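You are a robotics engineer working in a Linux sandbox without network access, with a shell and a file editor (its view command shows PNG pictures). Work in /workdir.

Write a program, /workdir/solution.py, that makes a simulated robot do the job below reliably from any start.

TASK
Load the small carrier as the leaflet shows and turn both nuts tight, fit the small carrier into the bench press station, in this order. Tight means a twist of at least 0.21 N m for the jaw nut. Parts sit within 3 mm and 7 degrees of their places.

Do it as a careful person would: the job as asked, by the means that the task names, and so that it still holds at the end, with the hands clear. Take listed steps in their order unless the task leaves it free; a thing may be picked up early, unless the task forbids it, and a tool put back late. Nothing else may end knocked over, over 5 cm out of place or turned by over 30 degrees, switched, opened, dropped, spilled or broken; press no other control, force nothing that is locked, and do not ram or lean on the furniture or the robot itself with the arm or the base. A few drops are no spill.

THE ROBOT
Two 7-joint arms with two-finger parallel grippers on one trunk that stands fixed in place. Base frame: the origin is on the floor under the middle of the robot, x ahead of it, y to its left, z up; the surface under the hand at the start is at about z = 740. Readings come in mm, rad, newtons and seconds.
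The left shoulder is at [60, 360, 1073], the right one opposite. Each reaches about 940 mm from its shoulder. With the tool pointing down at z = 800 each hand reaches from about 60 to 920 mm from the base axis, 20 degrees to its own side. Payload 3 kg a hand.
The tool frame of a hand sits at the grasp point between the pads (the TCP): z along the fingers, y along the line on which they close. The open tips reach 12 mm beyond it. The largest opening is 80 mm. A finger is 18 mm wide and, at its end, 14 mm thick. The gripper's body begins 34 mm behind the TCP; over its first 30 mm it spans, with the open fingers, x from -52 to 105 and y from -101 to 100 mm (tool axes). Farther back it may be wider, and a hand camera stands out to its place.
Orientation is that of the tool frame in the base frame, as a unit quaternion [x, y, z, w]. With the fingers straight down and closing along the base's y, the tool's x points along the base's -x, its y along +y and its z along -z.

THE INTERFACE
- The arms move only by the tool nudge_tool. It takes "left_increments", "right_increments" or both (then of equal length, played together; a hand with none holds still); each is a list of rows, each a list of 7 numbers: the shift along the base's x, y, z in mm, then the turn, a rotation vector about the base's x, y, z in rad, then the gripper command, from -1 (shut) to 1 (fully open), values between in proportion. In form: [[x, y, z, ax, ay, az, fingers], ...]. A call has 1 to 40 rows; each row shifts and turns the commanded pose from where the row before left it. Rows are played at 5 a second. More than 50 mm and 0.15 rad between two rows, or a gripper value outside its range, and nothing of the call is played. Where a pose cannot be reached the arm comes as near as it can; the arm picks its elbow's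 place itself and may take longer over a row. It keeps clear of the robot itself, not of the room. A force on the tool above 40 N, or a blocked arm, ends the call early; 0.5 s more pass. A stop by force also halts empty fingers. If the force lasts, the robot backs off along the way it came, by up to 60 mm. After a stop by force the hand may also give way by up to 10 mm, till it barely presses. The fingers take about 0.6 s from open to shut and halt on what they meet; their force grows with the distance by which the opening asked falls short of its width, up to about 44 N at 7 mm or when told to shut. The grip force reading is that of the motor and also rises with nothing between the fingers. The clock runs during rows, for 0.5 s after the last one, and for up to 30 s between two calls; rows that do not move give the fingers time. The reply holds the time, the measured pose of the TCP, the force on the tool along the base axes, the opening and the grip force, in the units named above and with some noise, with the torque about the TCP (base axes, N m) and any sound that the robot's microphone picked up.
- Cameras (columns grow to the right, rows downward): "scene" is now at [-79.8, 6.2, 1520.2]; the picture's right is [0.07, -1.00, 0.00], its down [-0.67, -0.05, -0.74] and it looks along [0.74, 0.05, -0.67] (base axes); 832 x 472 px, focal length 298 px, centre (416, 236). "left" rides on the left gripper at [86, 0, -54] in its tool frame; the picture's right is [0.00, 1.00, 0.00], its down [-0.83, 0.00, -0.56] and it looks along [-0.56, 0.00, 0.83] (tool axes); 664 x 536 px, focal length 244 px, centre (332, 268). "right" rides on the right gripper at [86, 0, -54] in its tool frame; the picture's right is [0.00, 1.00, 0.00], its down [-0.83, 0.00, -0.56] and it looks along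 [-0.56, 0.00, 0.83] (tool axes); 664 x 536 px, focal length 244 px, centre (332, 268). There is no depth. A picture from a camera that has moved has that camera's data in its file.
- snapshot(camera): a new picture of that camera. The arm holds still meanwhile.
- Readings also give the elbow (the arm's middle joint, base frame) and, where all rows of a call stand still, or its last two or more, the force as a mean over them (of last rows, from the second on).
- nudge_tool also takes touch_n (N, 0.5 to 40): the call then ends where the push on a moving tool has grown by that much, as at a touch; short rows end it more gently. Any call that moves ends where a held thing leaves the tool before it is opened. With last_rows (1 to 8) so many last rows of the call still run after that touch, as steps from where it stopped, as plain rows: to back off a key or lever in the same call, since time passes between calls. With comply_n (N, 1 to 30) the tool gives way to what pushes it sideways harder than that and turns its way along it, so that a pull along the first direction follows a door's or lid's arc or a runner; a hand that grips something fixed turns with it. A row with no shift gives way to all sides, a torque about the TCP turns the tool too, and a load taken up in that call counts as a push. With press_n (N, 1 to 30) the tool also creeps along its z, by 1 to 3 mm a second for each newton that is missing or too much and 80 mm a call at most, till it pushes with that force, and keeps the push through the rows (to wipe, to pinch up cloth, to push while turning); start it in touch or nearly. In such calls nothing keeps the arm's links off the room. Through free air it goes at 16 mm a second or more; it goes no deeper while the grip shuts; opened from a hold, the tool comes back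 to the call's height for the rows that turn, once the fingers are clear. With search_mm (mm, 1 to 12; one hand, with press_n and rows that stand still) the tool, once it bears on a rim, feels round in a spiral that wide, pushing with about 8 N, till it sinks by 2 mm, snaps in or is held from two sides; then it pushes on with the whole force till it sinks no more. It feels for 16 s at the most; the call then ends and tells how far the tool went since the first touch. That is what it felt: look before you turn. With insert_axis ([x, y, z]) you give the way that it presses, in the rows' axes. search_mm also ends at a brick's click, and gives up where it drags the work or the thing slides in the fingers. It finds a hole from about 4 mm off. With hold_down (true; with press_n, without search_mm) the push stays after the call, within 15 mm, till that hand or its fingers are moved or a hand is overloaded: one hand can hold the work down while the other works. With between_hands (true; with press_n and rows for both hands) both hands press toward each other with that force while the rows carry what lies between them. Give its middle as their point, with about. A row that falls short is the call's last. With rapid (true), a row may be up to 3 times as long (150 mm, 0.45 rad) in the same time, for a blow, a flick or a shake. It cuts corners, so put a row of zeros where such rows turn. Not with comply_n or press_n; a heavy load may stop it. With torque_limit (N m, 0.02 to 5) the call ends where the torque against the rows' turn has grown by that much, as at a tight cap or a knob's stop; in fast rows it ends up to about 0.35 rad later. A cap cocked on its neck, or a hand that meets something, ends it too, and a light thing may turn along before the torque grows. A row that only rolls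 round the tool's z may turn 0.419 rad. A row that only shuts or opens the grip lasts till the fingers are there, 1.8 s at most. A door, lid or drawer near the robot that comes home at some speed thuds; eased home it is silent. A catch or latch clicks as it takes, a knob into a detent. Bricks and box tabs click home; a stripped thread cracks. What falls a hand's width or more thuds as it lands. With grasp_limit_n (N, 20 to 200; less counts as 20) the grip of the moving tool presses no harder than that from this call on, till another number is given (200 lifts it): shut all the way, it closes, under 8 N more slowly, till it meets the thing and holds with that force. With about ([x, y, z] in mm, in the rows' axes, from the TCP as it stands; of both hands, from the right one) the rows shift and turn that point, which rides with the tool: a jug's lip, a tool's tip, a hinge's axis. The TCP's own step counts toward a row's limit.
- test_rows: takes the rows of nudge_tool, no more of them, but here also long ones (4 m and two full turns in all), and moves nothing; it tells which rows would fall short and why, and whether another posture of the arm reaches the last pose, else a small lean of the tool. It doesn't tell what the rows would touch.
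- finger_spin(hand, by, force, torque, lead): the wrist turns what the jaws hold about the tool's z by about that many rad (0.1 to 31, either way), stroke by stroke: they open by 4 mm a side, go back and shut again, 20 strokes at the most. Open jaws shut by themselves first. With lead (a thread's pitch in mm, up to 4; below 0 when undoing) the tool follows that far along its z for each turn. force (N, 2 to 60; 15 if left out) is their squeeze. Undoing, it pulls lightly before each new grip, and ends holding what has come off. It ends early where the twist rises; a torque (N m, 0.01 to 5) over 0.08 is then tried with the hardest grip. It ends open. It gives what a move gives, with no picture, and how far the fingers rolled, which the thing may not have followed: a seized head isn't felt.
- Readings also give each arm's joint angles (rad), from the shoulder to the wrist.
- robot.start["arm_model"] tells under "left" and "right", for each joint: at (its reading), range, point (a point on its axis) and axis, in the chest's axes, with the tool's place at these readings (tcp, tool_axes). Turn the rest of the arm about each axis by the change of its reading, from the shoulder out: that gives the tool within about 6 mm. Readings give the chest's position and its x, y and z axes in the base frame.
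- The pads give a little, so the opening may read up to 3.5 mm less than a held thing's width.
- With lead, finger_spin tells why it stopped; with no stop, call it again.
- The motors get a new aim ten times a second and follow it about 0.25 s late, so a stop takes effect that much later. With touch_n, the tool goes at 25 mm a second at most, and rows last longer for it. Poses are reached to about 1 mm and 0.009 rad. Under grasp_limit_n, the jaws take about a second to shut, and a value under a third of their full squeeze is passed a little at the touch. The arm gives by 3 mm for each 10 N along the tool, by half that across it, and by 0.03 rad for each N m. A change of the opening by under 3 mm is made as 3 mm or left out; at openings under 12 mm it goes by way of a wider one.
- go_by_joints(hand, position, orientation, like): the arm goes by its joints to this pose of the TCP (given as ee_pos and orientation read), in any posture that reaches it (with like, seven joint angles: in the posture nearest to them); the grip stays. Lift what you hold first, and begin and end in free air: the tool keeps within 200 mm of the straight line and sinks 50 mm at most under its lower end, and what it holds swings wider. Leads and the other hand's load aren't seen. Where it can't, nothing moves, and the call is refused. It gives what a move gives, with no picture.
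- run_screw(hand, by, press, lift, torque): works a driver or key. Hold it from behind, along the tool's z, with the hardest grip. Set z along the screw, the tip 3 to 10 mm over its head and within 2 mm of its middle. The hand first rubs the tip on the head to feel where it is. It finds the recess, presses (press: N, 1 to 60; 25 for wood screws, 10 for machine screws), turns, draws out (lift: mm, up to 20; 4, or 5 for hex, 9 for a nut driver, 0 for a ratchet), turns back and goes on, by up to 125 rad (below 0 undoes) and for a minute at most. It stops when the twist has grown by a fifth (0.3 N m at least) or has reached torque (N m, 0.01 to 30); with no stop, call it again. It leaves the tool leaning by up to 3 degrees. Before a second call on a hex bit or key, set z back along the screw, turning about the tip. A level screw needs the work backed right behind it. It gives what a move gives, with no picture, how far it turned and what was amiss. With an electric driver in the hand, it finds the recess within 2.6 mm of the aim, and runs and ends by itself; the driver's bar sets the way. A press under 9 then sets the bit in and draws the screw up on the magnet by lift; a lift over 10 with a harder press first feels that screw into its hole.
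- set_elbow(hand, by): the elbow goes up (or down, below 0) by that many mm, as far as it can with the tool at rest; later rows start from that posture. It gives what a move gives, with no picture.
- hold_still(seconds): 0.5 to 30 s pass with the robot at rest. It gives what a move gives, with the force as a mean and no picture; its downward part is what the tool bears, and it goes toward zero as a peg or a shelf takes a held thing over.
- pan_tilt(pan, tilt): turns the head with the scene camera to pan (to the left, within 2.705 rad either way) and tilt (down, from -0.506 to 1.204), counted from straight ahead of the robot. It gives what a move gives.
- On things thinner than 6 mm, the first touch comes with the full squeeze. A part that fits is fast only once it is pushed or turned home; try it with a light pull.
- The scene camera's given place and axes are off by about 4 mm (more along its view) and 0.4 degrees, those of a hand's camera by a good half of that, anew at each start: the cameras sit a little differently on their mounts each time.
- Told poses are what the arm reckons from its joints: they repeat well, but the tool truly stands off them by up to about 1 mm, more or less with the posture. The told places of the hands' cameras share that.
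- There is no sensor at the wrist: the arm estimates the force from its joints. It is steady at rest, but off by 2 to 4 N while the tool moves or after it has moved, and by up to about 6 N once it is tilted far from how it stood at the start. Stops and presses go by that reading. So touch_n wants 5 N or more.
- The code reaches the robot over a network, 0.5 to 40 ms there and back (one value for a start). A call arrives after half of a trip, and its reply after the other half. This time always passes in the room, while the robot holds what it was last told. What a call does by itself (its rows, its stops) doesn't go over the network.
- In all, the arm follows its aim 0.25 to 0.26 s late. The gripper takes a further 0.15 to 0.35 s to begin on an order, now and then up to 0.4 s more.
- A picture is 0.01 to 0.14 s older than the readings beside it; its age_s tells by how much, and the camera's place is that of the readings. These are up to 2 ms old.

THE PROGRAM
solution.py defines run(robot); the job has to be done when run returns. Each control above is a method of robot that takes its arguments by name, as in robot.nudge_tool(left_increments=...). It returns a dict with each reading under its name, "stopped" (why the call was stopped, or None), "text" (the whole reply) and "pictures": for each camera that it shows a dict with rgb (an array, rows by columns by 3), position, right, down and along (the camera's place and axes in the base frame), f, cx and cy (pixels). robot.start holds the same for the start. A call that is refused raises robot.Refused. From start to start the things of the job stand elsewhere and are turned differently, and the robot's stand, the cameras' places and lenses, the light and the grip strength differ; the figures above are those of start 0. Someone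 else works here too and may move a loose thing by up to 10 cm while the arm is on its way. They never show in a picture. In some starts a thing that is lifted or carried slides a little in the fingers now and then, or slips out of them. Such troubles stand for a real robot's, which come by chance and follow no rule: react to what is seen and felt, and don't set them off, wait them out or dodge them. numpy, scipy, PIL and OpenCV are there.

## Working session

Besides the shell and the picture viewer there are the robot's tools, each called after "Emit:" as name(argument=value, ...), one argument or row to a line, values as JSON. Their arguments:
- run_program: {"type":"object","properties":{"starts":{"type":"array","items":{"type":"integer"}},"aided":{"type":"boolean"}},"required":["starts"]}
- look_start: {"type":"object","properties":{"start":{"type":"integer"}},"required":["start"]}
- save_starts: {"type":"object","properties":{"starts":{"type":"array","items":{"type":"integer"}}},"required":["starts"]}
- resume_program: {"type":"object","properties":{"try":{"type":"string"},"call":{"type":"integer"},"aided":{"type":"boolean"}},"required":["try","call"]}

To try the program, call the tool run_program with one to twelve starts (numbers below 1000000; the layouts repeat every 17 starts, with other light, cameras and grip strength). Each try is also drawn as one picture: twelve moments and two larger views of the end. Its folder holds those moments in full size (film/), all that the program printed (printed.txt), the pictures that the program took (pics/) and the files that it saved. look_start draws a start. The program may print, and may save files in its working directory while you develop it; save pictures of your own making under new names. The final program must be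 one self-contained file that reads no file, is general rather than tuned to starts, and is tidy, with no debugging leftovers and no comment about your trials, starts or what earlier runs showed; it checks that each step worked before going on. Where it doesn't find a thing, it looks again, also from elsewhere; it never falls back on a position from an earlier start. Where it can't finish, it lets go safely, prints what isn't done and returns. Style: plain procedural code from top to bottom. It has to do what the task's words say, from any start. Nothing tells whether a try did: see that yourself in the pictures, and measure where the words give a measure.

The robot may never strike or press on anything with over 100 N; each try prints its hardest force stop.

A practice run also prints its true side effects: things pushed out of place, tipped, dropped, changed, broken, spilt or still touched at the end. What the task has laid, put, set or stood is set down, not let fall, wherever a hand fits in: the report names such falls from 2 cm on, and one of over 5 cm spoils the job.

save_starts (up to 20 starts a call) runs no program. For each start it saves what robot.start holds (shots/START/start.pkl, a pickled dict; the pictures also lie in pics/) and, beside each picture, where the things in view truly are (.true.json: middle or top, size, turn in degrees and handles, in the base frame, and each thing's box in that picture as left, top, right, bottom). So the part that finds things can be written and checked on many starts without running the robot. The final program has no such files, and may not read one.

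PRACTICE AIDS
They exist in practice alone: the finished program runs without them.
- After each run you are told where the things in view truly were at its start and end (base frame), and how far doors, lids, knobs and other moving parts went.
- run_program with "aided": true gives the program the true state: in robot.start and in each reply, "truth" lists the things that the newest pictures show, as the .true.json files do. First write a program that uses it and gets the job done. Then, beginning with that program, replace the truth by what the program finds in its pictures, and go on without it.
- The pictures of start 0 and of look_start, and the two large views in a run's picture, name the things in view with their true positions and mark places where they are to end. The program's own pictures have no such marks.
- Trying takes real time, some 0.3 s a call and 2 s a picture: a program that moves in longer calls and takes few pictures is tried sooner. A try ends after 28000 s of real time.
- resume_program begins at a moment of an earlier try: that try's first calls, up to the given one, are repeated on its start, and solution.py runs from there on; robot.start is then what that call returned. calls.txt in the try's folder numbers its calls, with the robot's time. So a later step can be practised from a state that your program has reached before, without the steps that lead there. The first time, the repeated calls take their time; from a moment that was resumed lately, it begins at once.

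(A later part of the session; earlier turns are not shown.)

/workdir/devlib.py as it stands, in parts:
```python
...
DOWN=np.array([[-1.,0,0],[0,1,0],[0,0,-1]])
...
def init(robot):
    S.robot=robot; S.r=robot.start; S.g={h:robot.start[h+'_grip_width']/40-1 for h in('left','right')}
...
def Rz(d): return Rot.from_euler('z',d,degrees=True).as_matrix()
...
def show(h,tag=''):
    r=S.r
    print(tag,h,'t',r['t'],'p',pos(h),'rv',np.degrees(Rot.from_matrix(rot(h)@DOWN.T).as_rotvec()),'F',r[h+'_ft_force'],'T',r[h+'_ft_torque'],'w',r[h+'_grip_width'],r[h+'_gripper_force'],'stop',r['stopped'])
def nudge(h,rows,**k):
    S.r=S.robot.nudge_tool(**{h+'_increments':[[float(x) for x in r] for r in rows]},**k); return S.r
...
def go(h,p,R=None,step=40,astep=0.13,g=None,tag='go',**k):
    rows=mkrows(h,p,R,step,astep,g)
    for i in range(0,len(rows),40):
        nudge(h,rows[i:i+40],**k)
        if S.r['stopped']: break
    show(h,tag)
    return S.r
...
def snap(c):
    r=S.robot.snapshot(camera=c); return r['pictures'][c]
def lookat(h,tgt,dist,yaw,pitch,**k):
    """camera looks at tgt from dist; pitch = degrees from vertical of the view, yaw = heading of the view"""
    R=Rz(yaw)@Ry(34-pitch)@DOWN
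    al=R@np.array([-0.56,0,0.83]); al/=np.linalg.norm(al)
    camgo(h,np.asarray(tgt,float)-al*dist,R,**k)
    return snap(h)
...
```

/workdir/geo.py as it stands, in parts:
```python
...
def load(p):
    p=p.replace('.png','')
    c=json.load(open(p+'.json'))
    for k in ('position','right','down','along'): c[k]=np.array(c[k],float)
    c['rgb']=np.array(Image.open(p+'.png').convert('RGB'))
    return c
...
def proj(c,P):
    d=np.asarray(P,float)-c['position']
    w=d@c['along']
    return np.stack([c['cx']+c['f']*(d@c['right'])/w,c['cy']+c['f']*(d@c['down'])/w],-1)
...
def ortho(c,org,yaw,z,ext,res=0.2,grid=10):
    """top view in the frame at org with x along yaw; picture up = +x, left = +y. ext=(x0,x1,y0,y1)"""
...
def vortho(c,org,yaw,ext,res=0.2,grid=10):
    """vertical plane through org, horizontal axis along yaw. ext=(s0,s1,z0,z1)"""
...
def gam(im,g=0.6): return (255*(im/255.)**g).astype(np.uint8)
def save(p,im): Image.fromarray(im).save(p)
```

View /workdir/pics/o1.png

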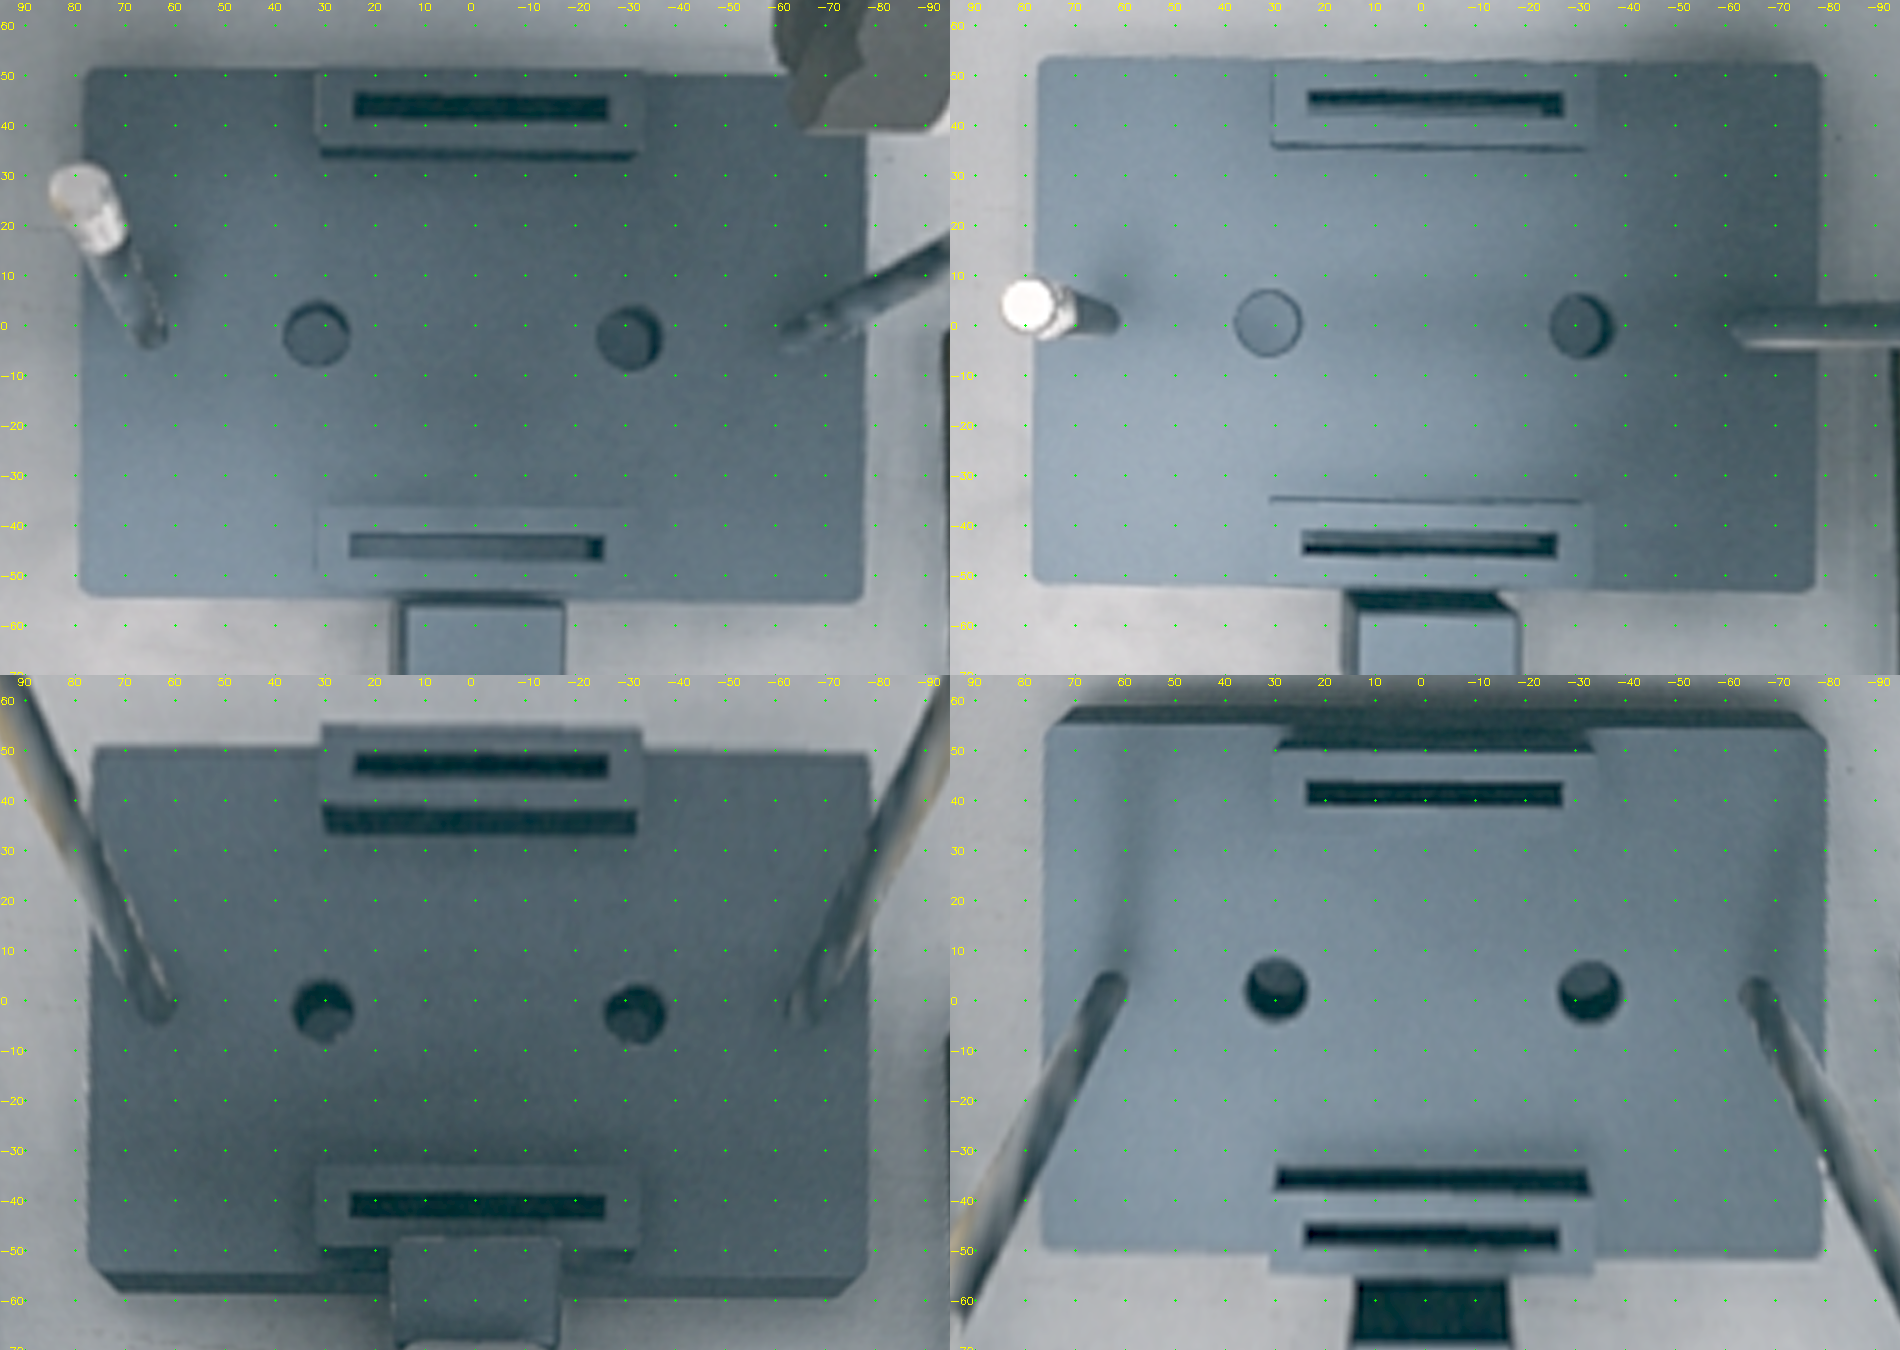

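```bash
cd /workdir; cat > vis0.py <<'E'
import numpy as np, cv2
from scipy.spatial.transform import Rotation as Rot
from scipy.ndimage import gaussian_filter1d
from geo import *
np.set_printoptions(precision=2,suppress=True,linewidth=170)
def seg(a,b,n):
    a,b=np.array(a,float),np.array(b,float); s=(np.arange(n)+0.5)[:,None]/n
    return np.hstack([a+s*(b-a),np.tile((b-a)/np.linalg.norm(b-a),(n,1))])
def circ(x,y,z,r,n=20):
    a=np.arange(n)*2*np.pi/n
    return np.stack([x+r*np.cos(a),y+r*np.sin(a),z+0*a,-np.sin(a),np.cos(a),0*a],1)
def rect(x,y,z,hx,hy,nx,ny,m=1.5):
    L=[]
    for s in(1,-1):
        if nx: L.append(seg((x-s*(hx-m),y-s*hy,z),(x+s*(hx-m),y-s*hy,z),nx))
        if ny: L.append(seg((x+s*hx,y-s*(hy-m),z),(x+s*hx,y+s*(hy-m),z),ny))
    return np.vstack(L)
def sil(eye,x,y,r,z0,z1,n):
    d=np.array([eye[0]-x,eye[1]-y]);D=max(np.linalg.norm(d),r*1.01);a=np.arctan2(d[1],d[0]);b=np.arccos(r/D)
    return np.vstack([seg((x+r*np.cos(a+s*b),y+r*np.sin(a+s*b),z0),(x+r*np.cos(a+s*b),y+r*np.sin(a+s*b),z1),n) for s in(1,-1)])
def box(x,y,hx,hy,z0,z1):
    return np.array([[1,0,0,x+hx],[-1,0,0,hx-x],[0,1,0,y+hy],[0,-1,0,hy-y],[0,0,1,z1],[0,0,-1,-z0]],float)
def cyl(x,y,r,z0,z1):
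    a=np.arange(16)*np.pi/8
    return np.vstack([np.stack([np.cos(a),np.sin(a),0*a,x*np.cos(a)+y*np.sin(a)+r*0.98],1),[[0,0,1,z1],[0,0,-1,-z0]]])
def hidden(P,eye,solids,eps=0.3):
    d=eye-P;h=np.zeros(len(P),bool)
    for S in solids:
        num=S[:,3]-eps-P@S[:,:3].T;den=d@S[:,:3].T
        den=np.where(abs(den)<1e-9,1e-9,den);t=num/den
        lo=np.where(den<0,t,0).max(1);hi=np.where(den>0,t,1).min(1)
        h|=np.maximum(lo,0)<hi
    return h
def corr(c,k):
    """k: shift (mm) and turn (deg) in the camera's own axes"""
    A=np.stack([c['right'],c['down'],c['along']],1);u,_,vt=np.linalg.svd(A);A=u@vt
    B=A@Rot.from_rotvec(np.radians(k[3:6])).as_matrix()
    return dict(c,position=c['position']+A@k[:3],right=B[:,0],down=B[:,1],along=B[:,2])
FM=np.ones((536,664),np.uint8)
for s in(1,-1):
    cv2.fillPoly(FM,[np.array([(332+s*a,b) for a,b in[(84,325),(140,325),(158,352),(232,408),(260,460),(140,460),(150,425),(120,396),(84,396)]],np.int32)],0)
FM[448:]=0
def edges(c,uv,n,R):
    if 'f32' not in c: c['f32']=c['rgb'].astype(np.float32)
    s=np.arange(-R-2,R+2.01,0.5);t=np.stack([-n[:,1],n[:,0]],1)
    prof=0
    for o in(-1,0,1):
        q=(uv[:,None]+s[None,:,None]*n[:,None]+o*t[:,None]-0.5).astype(np.float32)
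        prof=prof+cv2.remap(c['f32'],q[...,0],q[...,1],cv2.INTER_CUBIC,borderMode=cv2.BORDER_REPLICATE)/3
    g=np.linalg.norm(gaussian_filter1d(prof,1.0,axis=1,order=1),axis=2)*2
    pk=(g[:,1:-1]>=g[:,:-2])&(g[:,1:-1]>g[:,2:])&(abs(s[1:-1])<=R)
    sc=np.where(pk,np.sqrt(g[:,1:-1])*np.exp(-0.5*(s[1:-1]/(0.7*R))**2),0)
    i=sc.argmax(1)+1;k=np.arange(len(uv))
    a,b,d=g[k,i-1],g[k,i],g[k,i+1]
    off=s[i]+0.5*np.clip(0.5*(a-d)/np.minimum(a-2*b+d,-1e-6),-1,1)
    return off,np.where(sc.max(1)>0,b,0)
def pose(x,y,z,yaw): return Rot.from_euler('z',yaw,degrees=True).as_matrix(),np.array([x,y,z],float)
def fit(fn,p0,sig,views,radii=(8,6,4,3,2,2),gmin=4,verbose=True):
    """fn(p,i,view)-> camera, edges(N,6 world), visible mask. p dict"""
    keys=[k for k in sig];p=dict(p0);mu=np.array([p0[k] for k in keys]);sg=np.array([sig[k] for k in keys],float)
    for R in radii:
        H=np.diag(1/sg**2);b=(mu-np.array([p[k] for k in keys]))/sg**2;st=[];dbg=[]
        for i,v in enumerate(views):
            c,E,vis=fn(p,i,v,True);uv=proj(c,E[:,:3]);t=proj(c,E[:,:3]+0.1*E[:,3:])-uv;t/=np.linalg.norm(t,axis=1)[:,None]+1e-12
            n=np.stack([t[:,1],-t[:,0]],1);ui=np.clip(uv.astype(int),0,[663,535])
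            vis=vis&(uv[:,0]>4)&(uv[:,0]<660)&(uv[:,1]>4)&(v.get('mask',FM)[ui[:,1],ui[:,0]]>0)&((E[:,:3]-c['position'])@c['along']>10)
            if vis.sum()==0: st.append((0,0,0));dbg.append(None);continue
            off,g=edges(v,uv[vis],n[vis],R)
            J=[]
            for k in keys:
                if '@' in k and int(k.split('@')[1])!=i: J.append(np.zeros(vis.sum()));continue
                c2,E2,_=fn(dict(p,**{k:p[k]+0.01}),i,v,False);J.append(((proj(c2,E2[vis,:3])-uv[vis])*n[vis]).sum(1)/0.01)
            J=np.array(J).T;s=max(0.3,R/5) if R>2 else 0.3
            w=(g>gmin)*np.minimum(g/12,1)/(1+(off/s/1.5)**2)**2/0.4**2
            H+=J.T@(J*w[:,None]);b+=J.T@(w*off)
            good=(g>gmin)&(abs(off)<1);st.append((int(vis.sum()),round(good.mean(),2),round(float(np.sqrt(np.mean(off[good]**2))),2)));dbg.append((uv[vis],n[vis],off,good))
        d=np.linalg.solve(H,b)
        for k,x in zip(keys,d):p[k]+=x
    sd=np.sqrt(np.diag(np.linalg.inv(H)))
    if verbose:
        print(' '.join(f'{k}={p[k]:.2f}({s:.2f})' for k,s in zip(keys,sd) if '@' not in k));print([(a,float(b),c) for a,b,c in st])
    return p,dbg
def world(E,R,t): return np.hstack([E[:,:3]@R.T+t,E[:,3:]@R.T])
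def draw(v,d,scale=3,pad=15):
    uv,n,off,good=d;x0,y0=np.maximum(uv.min(0).astype(int)-pad,0);x1,y1=uv.max(0).astype(int)+pad
    im=cv2.resize(gam(v['rgb'][y0:y1,x0:x1],0.7),None,fx=scale,fy=scale,interpolation=cv2.INTER_CUBIC)
    for a,g in zip(uv,good): cv2.circle(im,tuple(np.round((a-[x0,y0])*scale-0.5).astype(int).tolist()),1,(0,255,0) if g else (255,0,0),-1)
    return im[::-1,::-1]
def tile(ims,cols):
    h=max(i.shape[0] for i in ims);w=max(i.shape[1] for i in ims)
    W=np.zeros((h*((len(ims)+cols-1)//cols),w*cols,3),np.uint8)
    for k,i in enumerate(ims):W[k//cols*h:k//cols*h+i.shape[0],k%cols*w:k%cols*w+i.shape[1]]=i
    return W
E
cat > m_car.py <<'E'
from vis0 import *
D='runs/004_start2/pics/'
views=[load(D+n+'_left') for n in '003 006 008 010 013 015 017 020 022 024 027'.split()]
p0=dict(x=732,y=93,z=740,yaw=-0.5,hx=54,hy=80,zt=10,hole=32,hr=6.4,sy=66,sr=4,sz=98,slx=44.5,slhx=2.9,slhy=25.4,cz=18,chx=9,chy=32,bx=-72,bhy=16,bz=38,hw=14,hz=37,k0=0,k1=0,k2=0,k3=0,k4=0,k5=0,f=0,cap0=-147,cap1=-153,capw=22,capz=46)
sig={k:3 for k in p0};sig.update(k3=.3,k4=.3,k5=.3,z=0.01,hy=0.01,f=0.01)
for i in range(len(views)):
    for a in'xyz':p0[f'{a}@{i}']=0;sig[f'{a}@{i}']=0.4
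    for a in'abc':p0[f'{a}@{i}']=0;sig[f'{a}@{i}']=0.06
def fn(p,i,v,wv):
    c=corr(v,np.array([p['k%d'%j] for j in range(6)]));c=corr(c,np.array([p[f'{a}@{i}'] for a in'xyzabc']));c['f']=c['f']+p['f']
    R,t=pose(p['x'],p['y'],p['z'],p['yaw']);eye=R.T@(c['position']-t)
    E=[rect(0,0,p['zt'],p['hx'],p['hy'],20,30,5),rect(0,0,0,p['hx'],p['hy'],20,30,5)]
    S=[box(0,0,p['hx'],p['hy'],0,p['zt']),box((p['bx']-p['hx'])/2,0,(-p['bx']-p['hx'])/2,p['bhy'],0,p['bz']),box(-110,0,38,p['hw'],9,p['hz']),box(-150,0,3,22,0,46)]
    for s in(1,-1):
        E+=[circ(0,s*p['hole'],p['zt'],p['hr']),rect(s*p['slx'],0,p['cz'],p['slhx'],p['slhy'],2,14),rect(s*p['slx'],0,p['cz'],p['chx'],p['chy'],4,14),sil(eye,0,s*p['sy'],p['sr'],20,p['sz']-20,12),circ(0,s*p['sy'],p['sz'],p['sr']-0.6,12)]
        S+=[box(s*p['slx'],0,p['chx'],p['chy'],0,p['cz']),cyl(0,s*p['sy'],p['sr'],0,p['sz']-0.6)]
    E+=[rect((p['bx']-p['hx'])/2,0,p['bz'],(-p['bx']-p['hx'])/2,p['bhy'],4,8)]
    E=np.vstack(E)
    return c,world(E,R,t),~hidden(E[:,:3],eye,S) if wv else None
p,dbg=fit(fn,p0,sig,views,radii=(5,4,4,3,3,2,2,2,2))
for i in range(len(views)):print(np.array([p[f'{a}@{i}'] for a in'xyzabc']))
save('pics/f1.png',tile([draw(v,d,2.5) for v,d in zip(views,dbg)],4))
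E
python3 m_car.py
```

```text
x=732.04(0.15) y=92.02(0.15) z=740.00(0.01) yaw=-0.63(0.09) hx=53.96(0.03) hy=80.00(0.01) zt=11.75(0.08) hole=31.97(0.04) hr=6.53(0.03) sy=66.04(0.03) sr=3.68(0.02) sz=97.91(0.10) slx=43.47(0.02) slhx=2.57(0.02) slhy=25.27(0.05) cz=18.92(0.08) chx=8.08(0.02) chy=32.08(0.04) bx=-72.93(0.11) bhy=15.51(0.10) bz=38.60(0.19) hw=14.00(3.00) hz=37.00(3.00) k0=0.55(0.24) k1=1.31(0.17) k2=-3.83(0.16) k3=0.02(0.03) k4=-0.23(0.05) k5=0.05(0.08) f=-0.00(0.01) cap0=-147.00(3.00) cap1=-153.00(3.00) capw=22.00(3.00) capz=46.00(3.00)
[(363, 0.91, 0.29), (322, 0.92, 0.24), (293, 0.91, 0.29), (377, 0.93, 0.32), (378, 0.92, 0.31), (330, 0.9, 0.31), (406, 0.9, 0.29), (357, 0.92, 0.25), (368, 0.95, 0.38), (367, 0.93, 0.29), (377, 0.88, 0.32)]
[-0.24  0.29  0.12 -0.03  0.01  0.  ]
[ 0.15  0.23 -0.37 -0.04  0.03  0.04]
[ 0.18 -0.07 -0.26 -0.03  0.01  0.05]
[-0.2  -0.05  0.29  0.03  0.    0.05]
[ 0.08 -0.46  0.21  0.02  0.   -0.04]
[ 0.06 -0.32  0.25  0.05 -0.    0.  ]
[ 0.   -0.11  0.16  0.03 -0.02 -0.  ]
[ 0.01  0.17  0.4  -0.02 -0.06  0.01]
[ 0.1  -0.28 -0.02  0.03  0.01 -0.07]
[-0.03  0.3  -0.22  0.02  0.   -0.03]
[-0.1   0.32 -0.64 -0.07  0.   -0.02]
```

View /workdir/pics/f1.png

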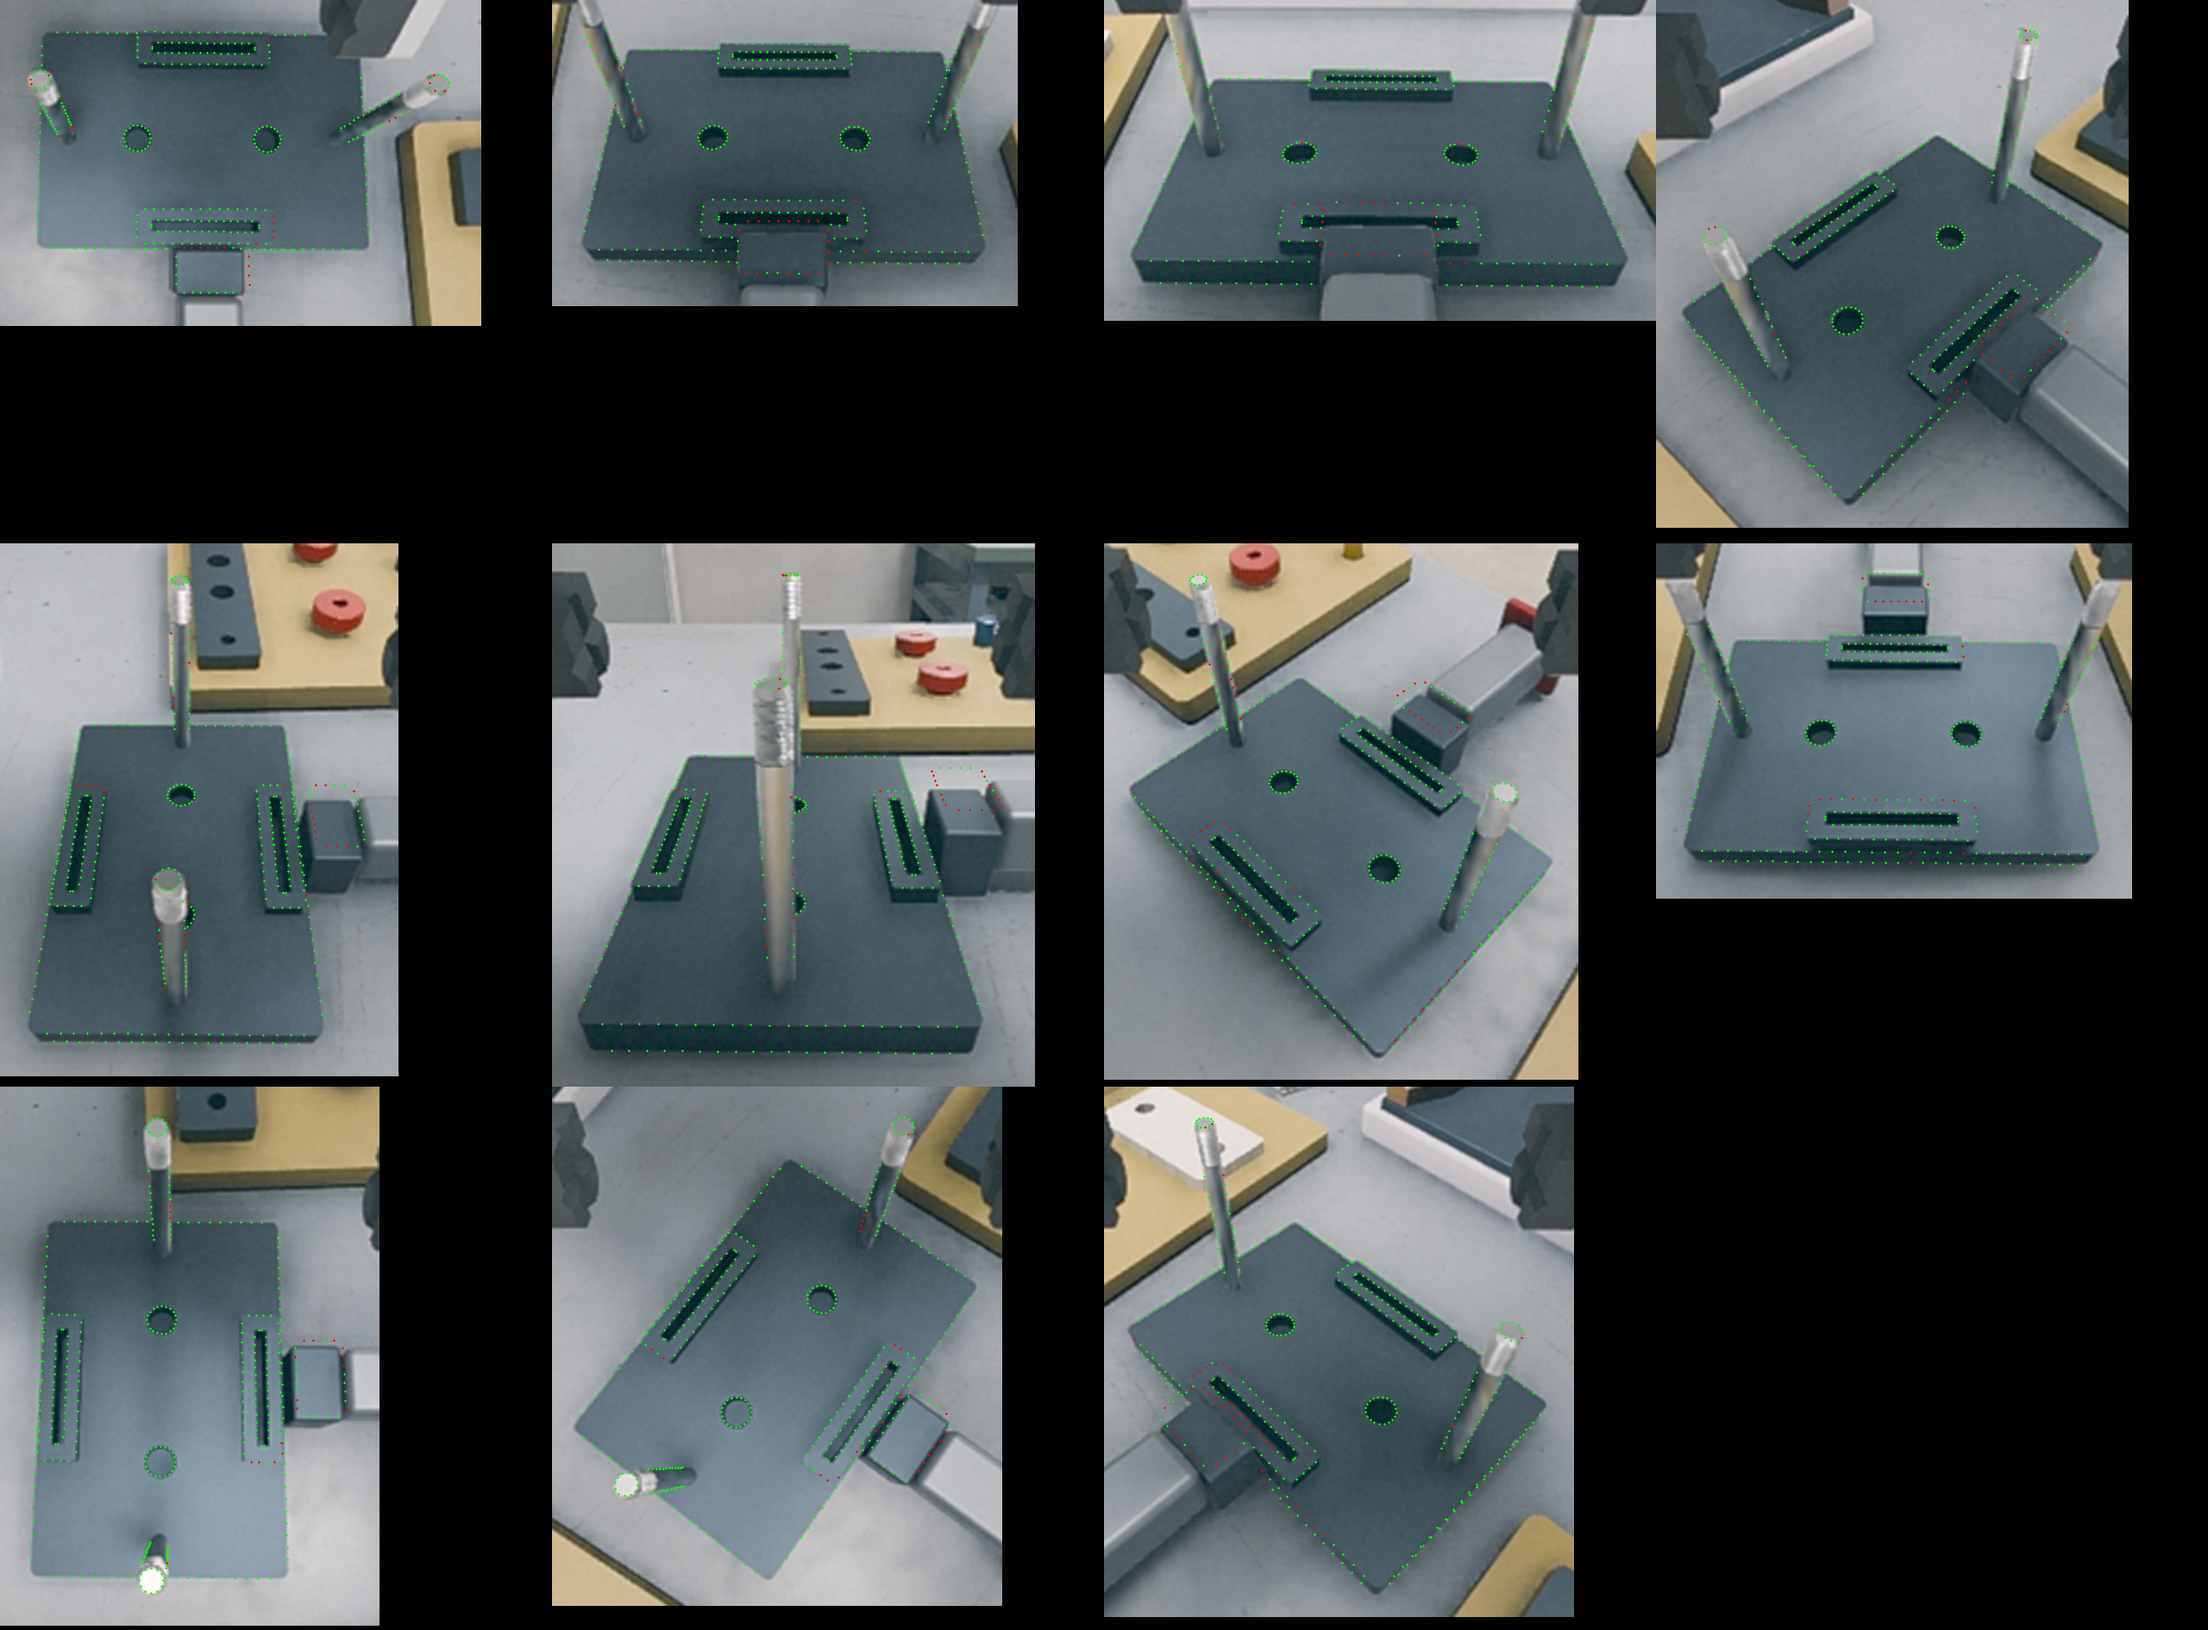

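```bash
cd /workdir; python3 - <<'E'
from vis0 import *
D='runs/004_start2/pics/'
k=np.array([.55,1.31,-3.83,.02,-.23,.05])
L=lambda n:corr(load(D+n+'_left'),k)
O=(732.04,92.02);a=-0.63
A=gam(ortho(L('022'),O,a,740+37,(-160,-45,-40,40),0.2))
B=gam(ortho(L('003'),O,a,740+37,(-160,-45,-40,40),0.2))
C=gam(vortho(L('015'),(732+0.15,92+14),a,(-160,-45,735,795),0.2))
H=gam(ortho(L('032'),(775,397),5,808,(-50,50,-60,60),0.2),0.9)
H2=gam(vortho(L('035'),(775-39*np.cos(.087),397-39*np.sin(.087)),-85,(-60,60,745,830),0.2),0.9)
P=gam(vortho(L('039'),(680-2.5,277),-85,(-35,35,745,800),0.15,5),0.8)
Q=gam(ortho(L('037'),(785,274),5,762,(-35,35,-60,60),0.2),0.9)
save('pics/o2.png',tile([np.hstack([A,B]),C,H,H2,P,Q],2))
E
```

```text
(no output)
```

View /workdir/pics/o2.png

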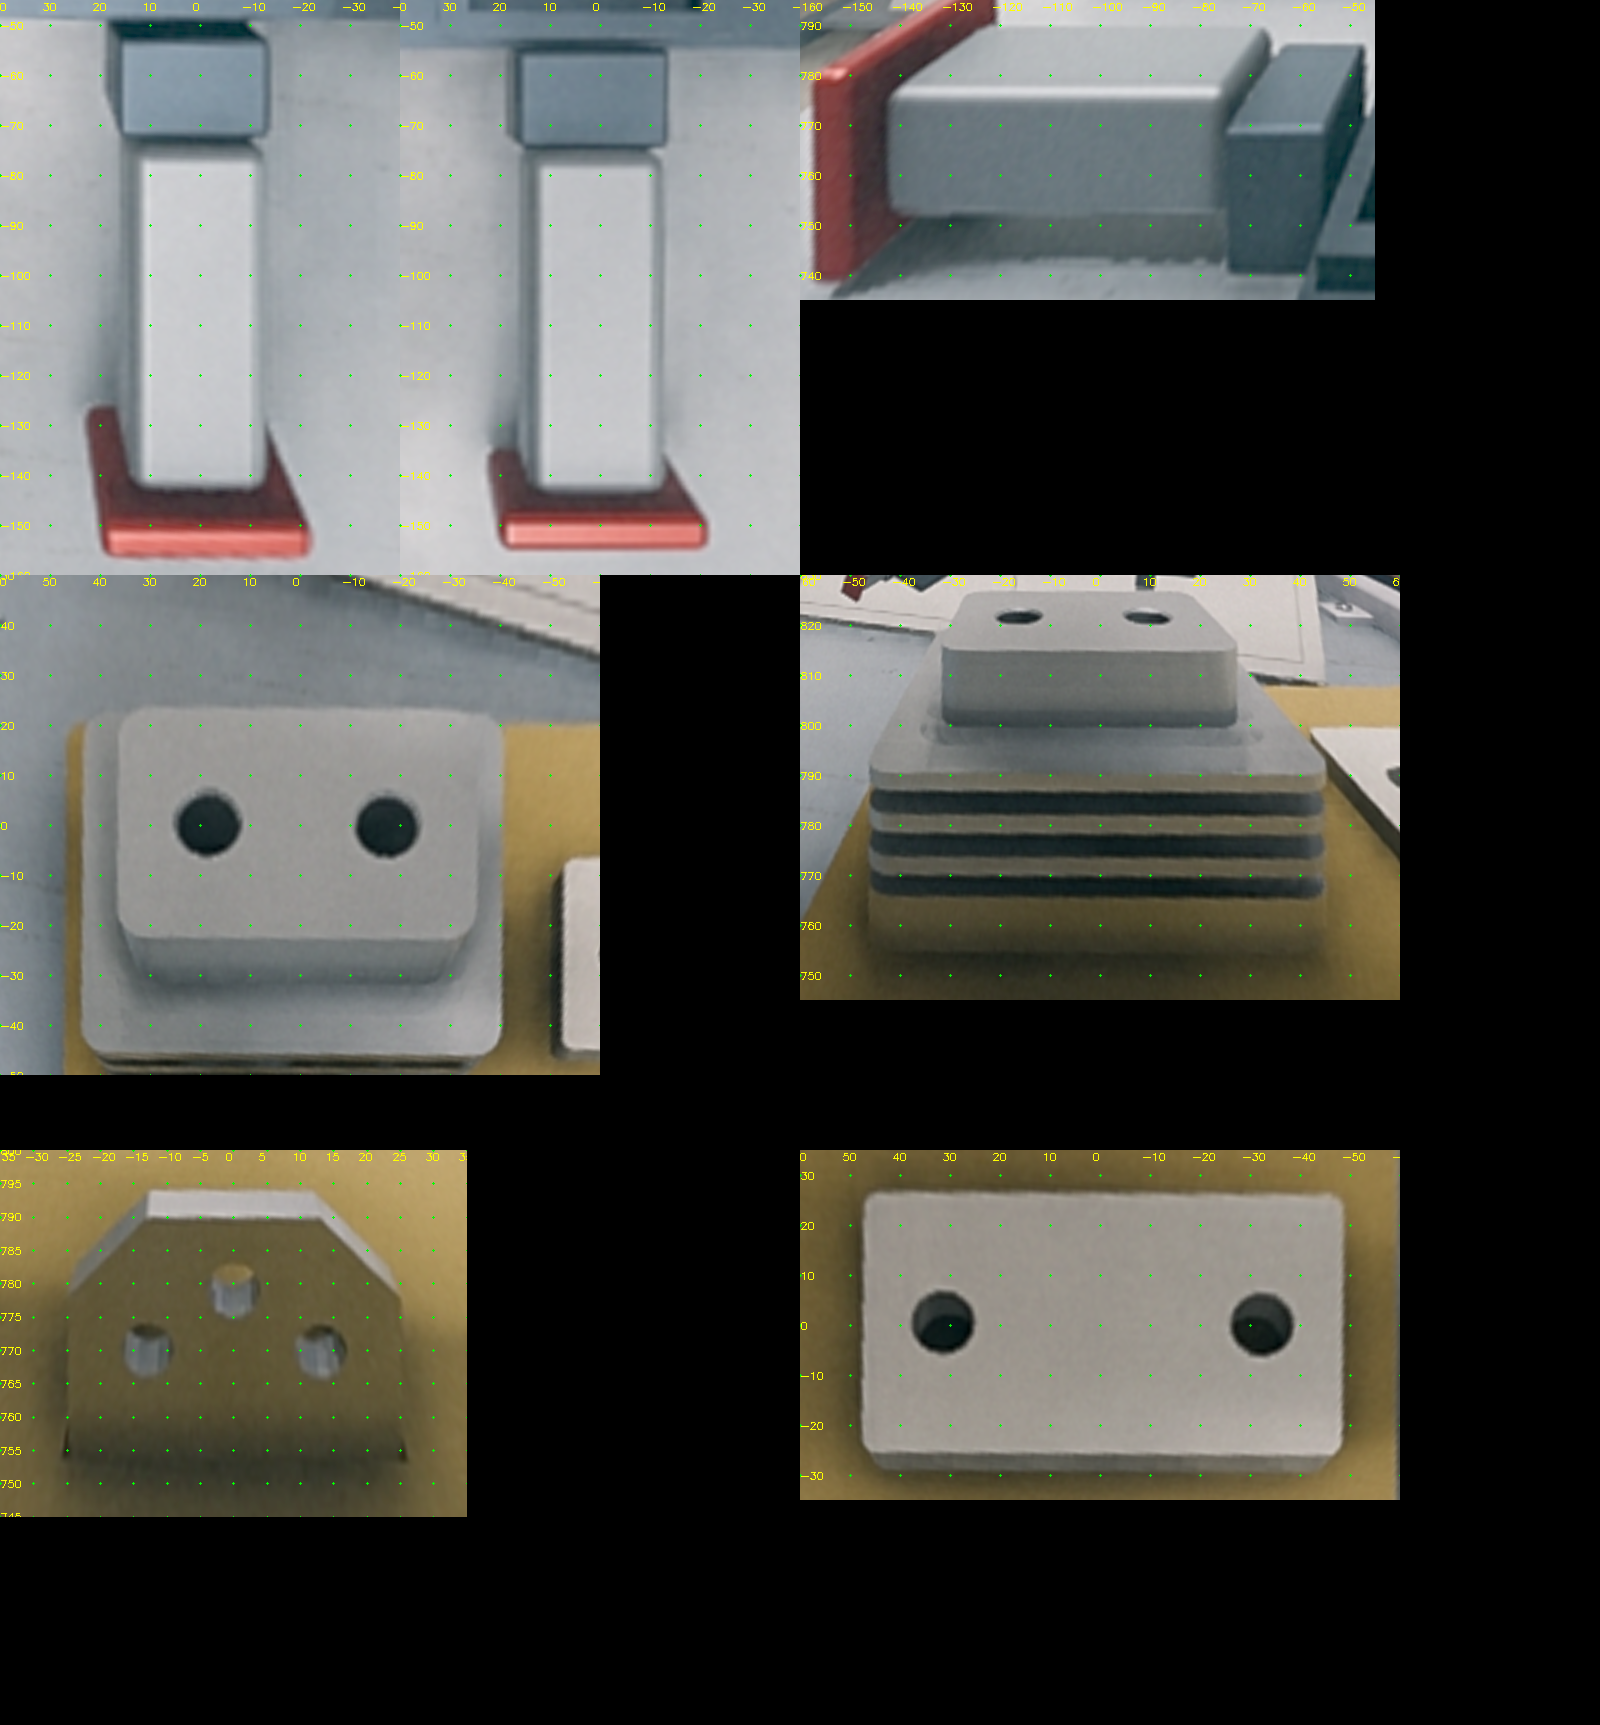

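```bash
cd /workdir; cat > e3.py <<'E'
def run(robot):
    init(robot)
    go('right',[500,-350,1050])
    T=np.array([520,80,950.])
    for yaw in (0,-90,-180,90):
        go('left',T,Rz(yaw)@DOWN)
        if yaw==0: lookat('right',T+[0,0,50],300,90,90)
        S.r=robot.hold_still(seconds=0.5); show('left','POSE')
        snap('right')
    go('left',T,Rz(-90)@DOWN,g=-0.7); go('left',T,Rz(-90)@DOWN)
    snap('right'); snap('left')
    lookat('right',T+[0,0,50],250,90,120);show('left','POSE')
    go('left',T,Rz(0)@DOWN)
    snap('right');show('left','POSE')
    # how small steps are followed
    go('right',[500,-350,1050],DOWN)
    go('left',[730,92,880],Rz(-60)@DOWN)
    for d in ([0,0,0],[0,0,0],[.3,0,0],[.3,0,0],[.3,0,0],[.3,0,0],[0,.5,0],[0,.5,0],[0,-.5,0],[0,-.5,0],[-1,0,0],[0,0,-1],[0,0,-1],[0,0,1],[0,0,0]):
        nudge('left',[d+[0,0,0,S.g['left']]]); show('left',str(d))
    for i in range(3):
        S.r=robot.hold_still(seconds=0.5); show('left','still')
    for i in range(5): go('left',[735,95,875],Rz(-60)@DOWN)
    for i in range(4): go('left',[735,95,855],Rz(-60)@DOWN,step=3)
E
cat devlib.py e3.py > solution.py
```

```text
(no output)
```

Emit:
run_program(
  starts=[2],
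)

```text
start 2: the program ran to its end; ended at 56 s after 60 calls; force stops 0; side effects: none; picture: runs/005_start2/film.png
truly, at the start (base frame, mm): small carrier middle [682.0, 93.0, 789.0], turned -90.0 degrees; carrier dowel middle [610.0, 397.0, 757.0], turned -85.0 degrees; side plate middle [672.0, 377.0, 767.0], turned -85.0 degrees; carrier dowel middle [613.0, 352.0, 757.0], turned -85.0 degrees; side plate middle [680.0, 277.0, 767.0], turned -85.0 degrees; nylon pad middle [785.0, 274.0, 758.0], turned -85.0 degrees; finned head middle [775.0, 397.0, 781.0], turned -85.0 degrees; clamp jaw middle [708.0, -104.0, 763.0], turned -88.0 degrees; short guide middle [579.0, -43.0, 764.0], turned -88.0 degrees; guide drift middle [582.0, -131.0, 761.0], turned -88.0 degrees; short guide middle [581.0, -87.0, 764.0], turned -88.0 degrees; guide drift middle [584.0, -175.0, 761.0], turned -88.0 degrees; jaw nut middle [640.0, -67.0, 765.0], turned -88.0 degrees; jaw nut middle [643.0, -147.0, 765.0], turned -88.0 degrees; bench press station top [910.0, 90.0, 770.0], turned -90.0 degrees; jaw board middle [647.0, -107.0, 752.0], turned -88.0 degrees
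truly, at the end (base frame, mm): small carrier middle [682.0, 93.0, 789.0], turned -90.0 degrees; carrier dowel middle [610.0, 397.0, 757.0], turned -85.0 degrees; side plate middle [672.0, 377.0, 767.0], turned -85.0 degrees; carrier dowel middle [613.0, 352.0, 757.0], turned -85.0 degrees; side plate middle [680.0, 277.0, 767.0], turned -85.0 degrees; nylon pad middle [785.0, 274.0, 758.0], turned -85.0 degrees; finned head middle [775.0, 397.0, 781.0], turned -85.0 degrees; clamp jaw middle [708.0, -104.0, 763.0], turned -88.0 degrees; short guide middle [579.0, -43.0, 764.0], turned -88.0 degrees; guide drift middle [582.0, -131.0, 761.0], turned -88.0 degrees; short guide middle [581.0, -87.0, 764.0], turned -88.0 degrees; guide drift middle [584.0, -175.0, 761.0], turned -88.0 degrees; jaw nut middle [640.0, -67.0, 765.0], turned -88.0 degrees; jaw nut middle [643.0, -147.0, 765.0], turned -88.0 degrees; bench press station top [910.0, 90.0, 770.0], turned -90.0 degrees; jaw board middle [647.0, -107.0, 752.0], turned -88.0 degrees
9.3 950.2] rv [-0.12 -0.37 72.02] F [-0.5, -1.7, 0.7] T [0.14, -0.19, -0.18] w 11.5 0.1 stop None
[0, -0.5, 0] left t 36.4 p [517.2  79.3 950.2] rv [-0.12 -0.37 72.02] F [-0.4, -1.9, 0.5] T [0.16, -0.2, -0.2] w 11.5 0.2 stop None
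[0, -0.5, 0] left t 37.1 p [517.4  78.4 950.5] rv [-0.12 -0.37 72.02] F [-0.9, -1.4, 0.8] T [0.11, -0.3, -0.18] w 11.5 0.1 stop None
[-1, 0, 0] left t 37.8 p [516.4  78.  950.6] rv [-0.12 -0.37 72.02] F [0.1, -1.3, 0.3] T [0.27, -0.09, -0.32] w 11.5 0.0 stop None
[0, 0, -1] left t 38.5 p [516.4  78.2 949.1] rv [ 0.   -0.37 72.02] F [-0.1, -1.4, 0.5] T [0.21, -0.03, -0.28] w 11.5 0.1 stop None
[0, 0, -1] left t 39.2 p [516.5  78.2 948.4] rv [-0.12 -0.37 72.02] F [-0.2, -1.7, 0.8] T [0.34, -0.17, -0.24] w 11.5 0.0 stop None
[0, 0, 1] left t 40.0 p [516.2  78.1 949.6] rv [-0.12 -0.37 72.02] F [0.2, -2.2, 0.7] T [0.36, -0.1, -0.15] w 11.5 0.1 stop None
[0, 0, 0] left t 40.7 p [516.3  78.2 949.5] rv [-0.12 -0.37 72.02] F [0.1, -2.0, 0.4] T [0.36, -0.08, -0.15] w 11.5 0.0 stop None
still left t 41.7 p [516.3  78.2 949.5] rv [-0.12 -0.37 72.02] F [0.2, -2.1, 0.7] T [0.35, -0.09, -0.15] w 11.5 0.1 stop None
still left t 42.7 p [516.3  78.2 949.5] rv [-0.12 -0.37 72.02] F [0.2, -1.8, 0.6] T [0.32, -0.08, -0.15] w 11.5 0.1 stop None
still left t 43.8 p [516.3  78.2 949.5] rv [-0.12 -0.37 72.02] F [0.2, -2.2, 0.4] T [0.37, -0.09, -0.15] w 11.5 0.1 stop None
go left t 44.5 p [516.4  78.2 949.6] rv [-0.12 -0.37 72.02] F [0.0, -1.8, 0.8] T [0.15, -0.14, -0.27] w 11.5 0.1 stop None
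go left t 45.2 p [515.3  78.  949.6] rv [-0.12 -0.37 72.02] F [0.1, -2.4, 0.4] T [0.24, -0.12, -0.24] w 11.5 0.1 stop None
go left t 45.9 p [515.3  76.9 948.3] rv [-0.12 -0.37 72.02] F [-0.1, -2.4, 1.3] T [0.24, -0.1, -0.21] w 11.5 0.0 stop None
go left t 46.6 p [514.9  76.6 948.3] rv [ 0.12 -1.1  72.02] F [-0.7, -2.5, 1.9] T [0.18, -0.23, -0.12] w 11.5 0.1 stop None
go left t 47.4 p [514.1  75.3 948.8] rv [ 0.12 -1.1  72.02] F [-0.2, -1.6, 1.9] T [0.21, -0.01, -0.07] w 11.5 0.0 stop None
go left t 49.5 p [513.1  74.4 947.5] rv [ 0.12 -1.1  71.45] F [-0.7, -1.9, 1.9] T [0.5, -0.24, 0.05] w 11.5 0.1 stop None
go left t 51.7 p [512.3  73.  947.6] rv [ 0.12 -1.1  71.45] F [-0.8, -2.1, 1.3] T [0.2, -0.09, -0.1] w 11.5 0.1 stop None
go left t 53.9 p [511.8  72.3 946.8] rv [ 0.24 -1.47 71.19] F [0.0, -1.3, 0.4] T [0.3, -0.06, -0.18] w 11.5 0.1 stop None
go left t 56.1 p [510.7  70.6 946.6] rv [ 0.24 -1.47 70.62] F [1.0, -1.4, 1.1] T [0.06, 0.07, -0.36] w 11.5 0.1 stop None
```

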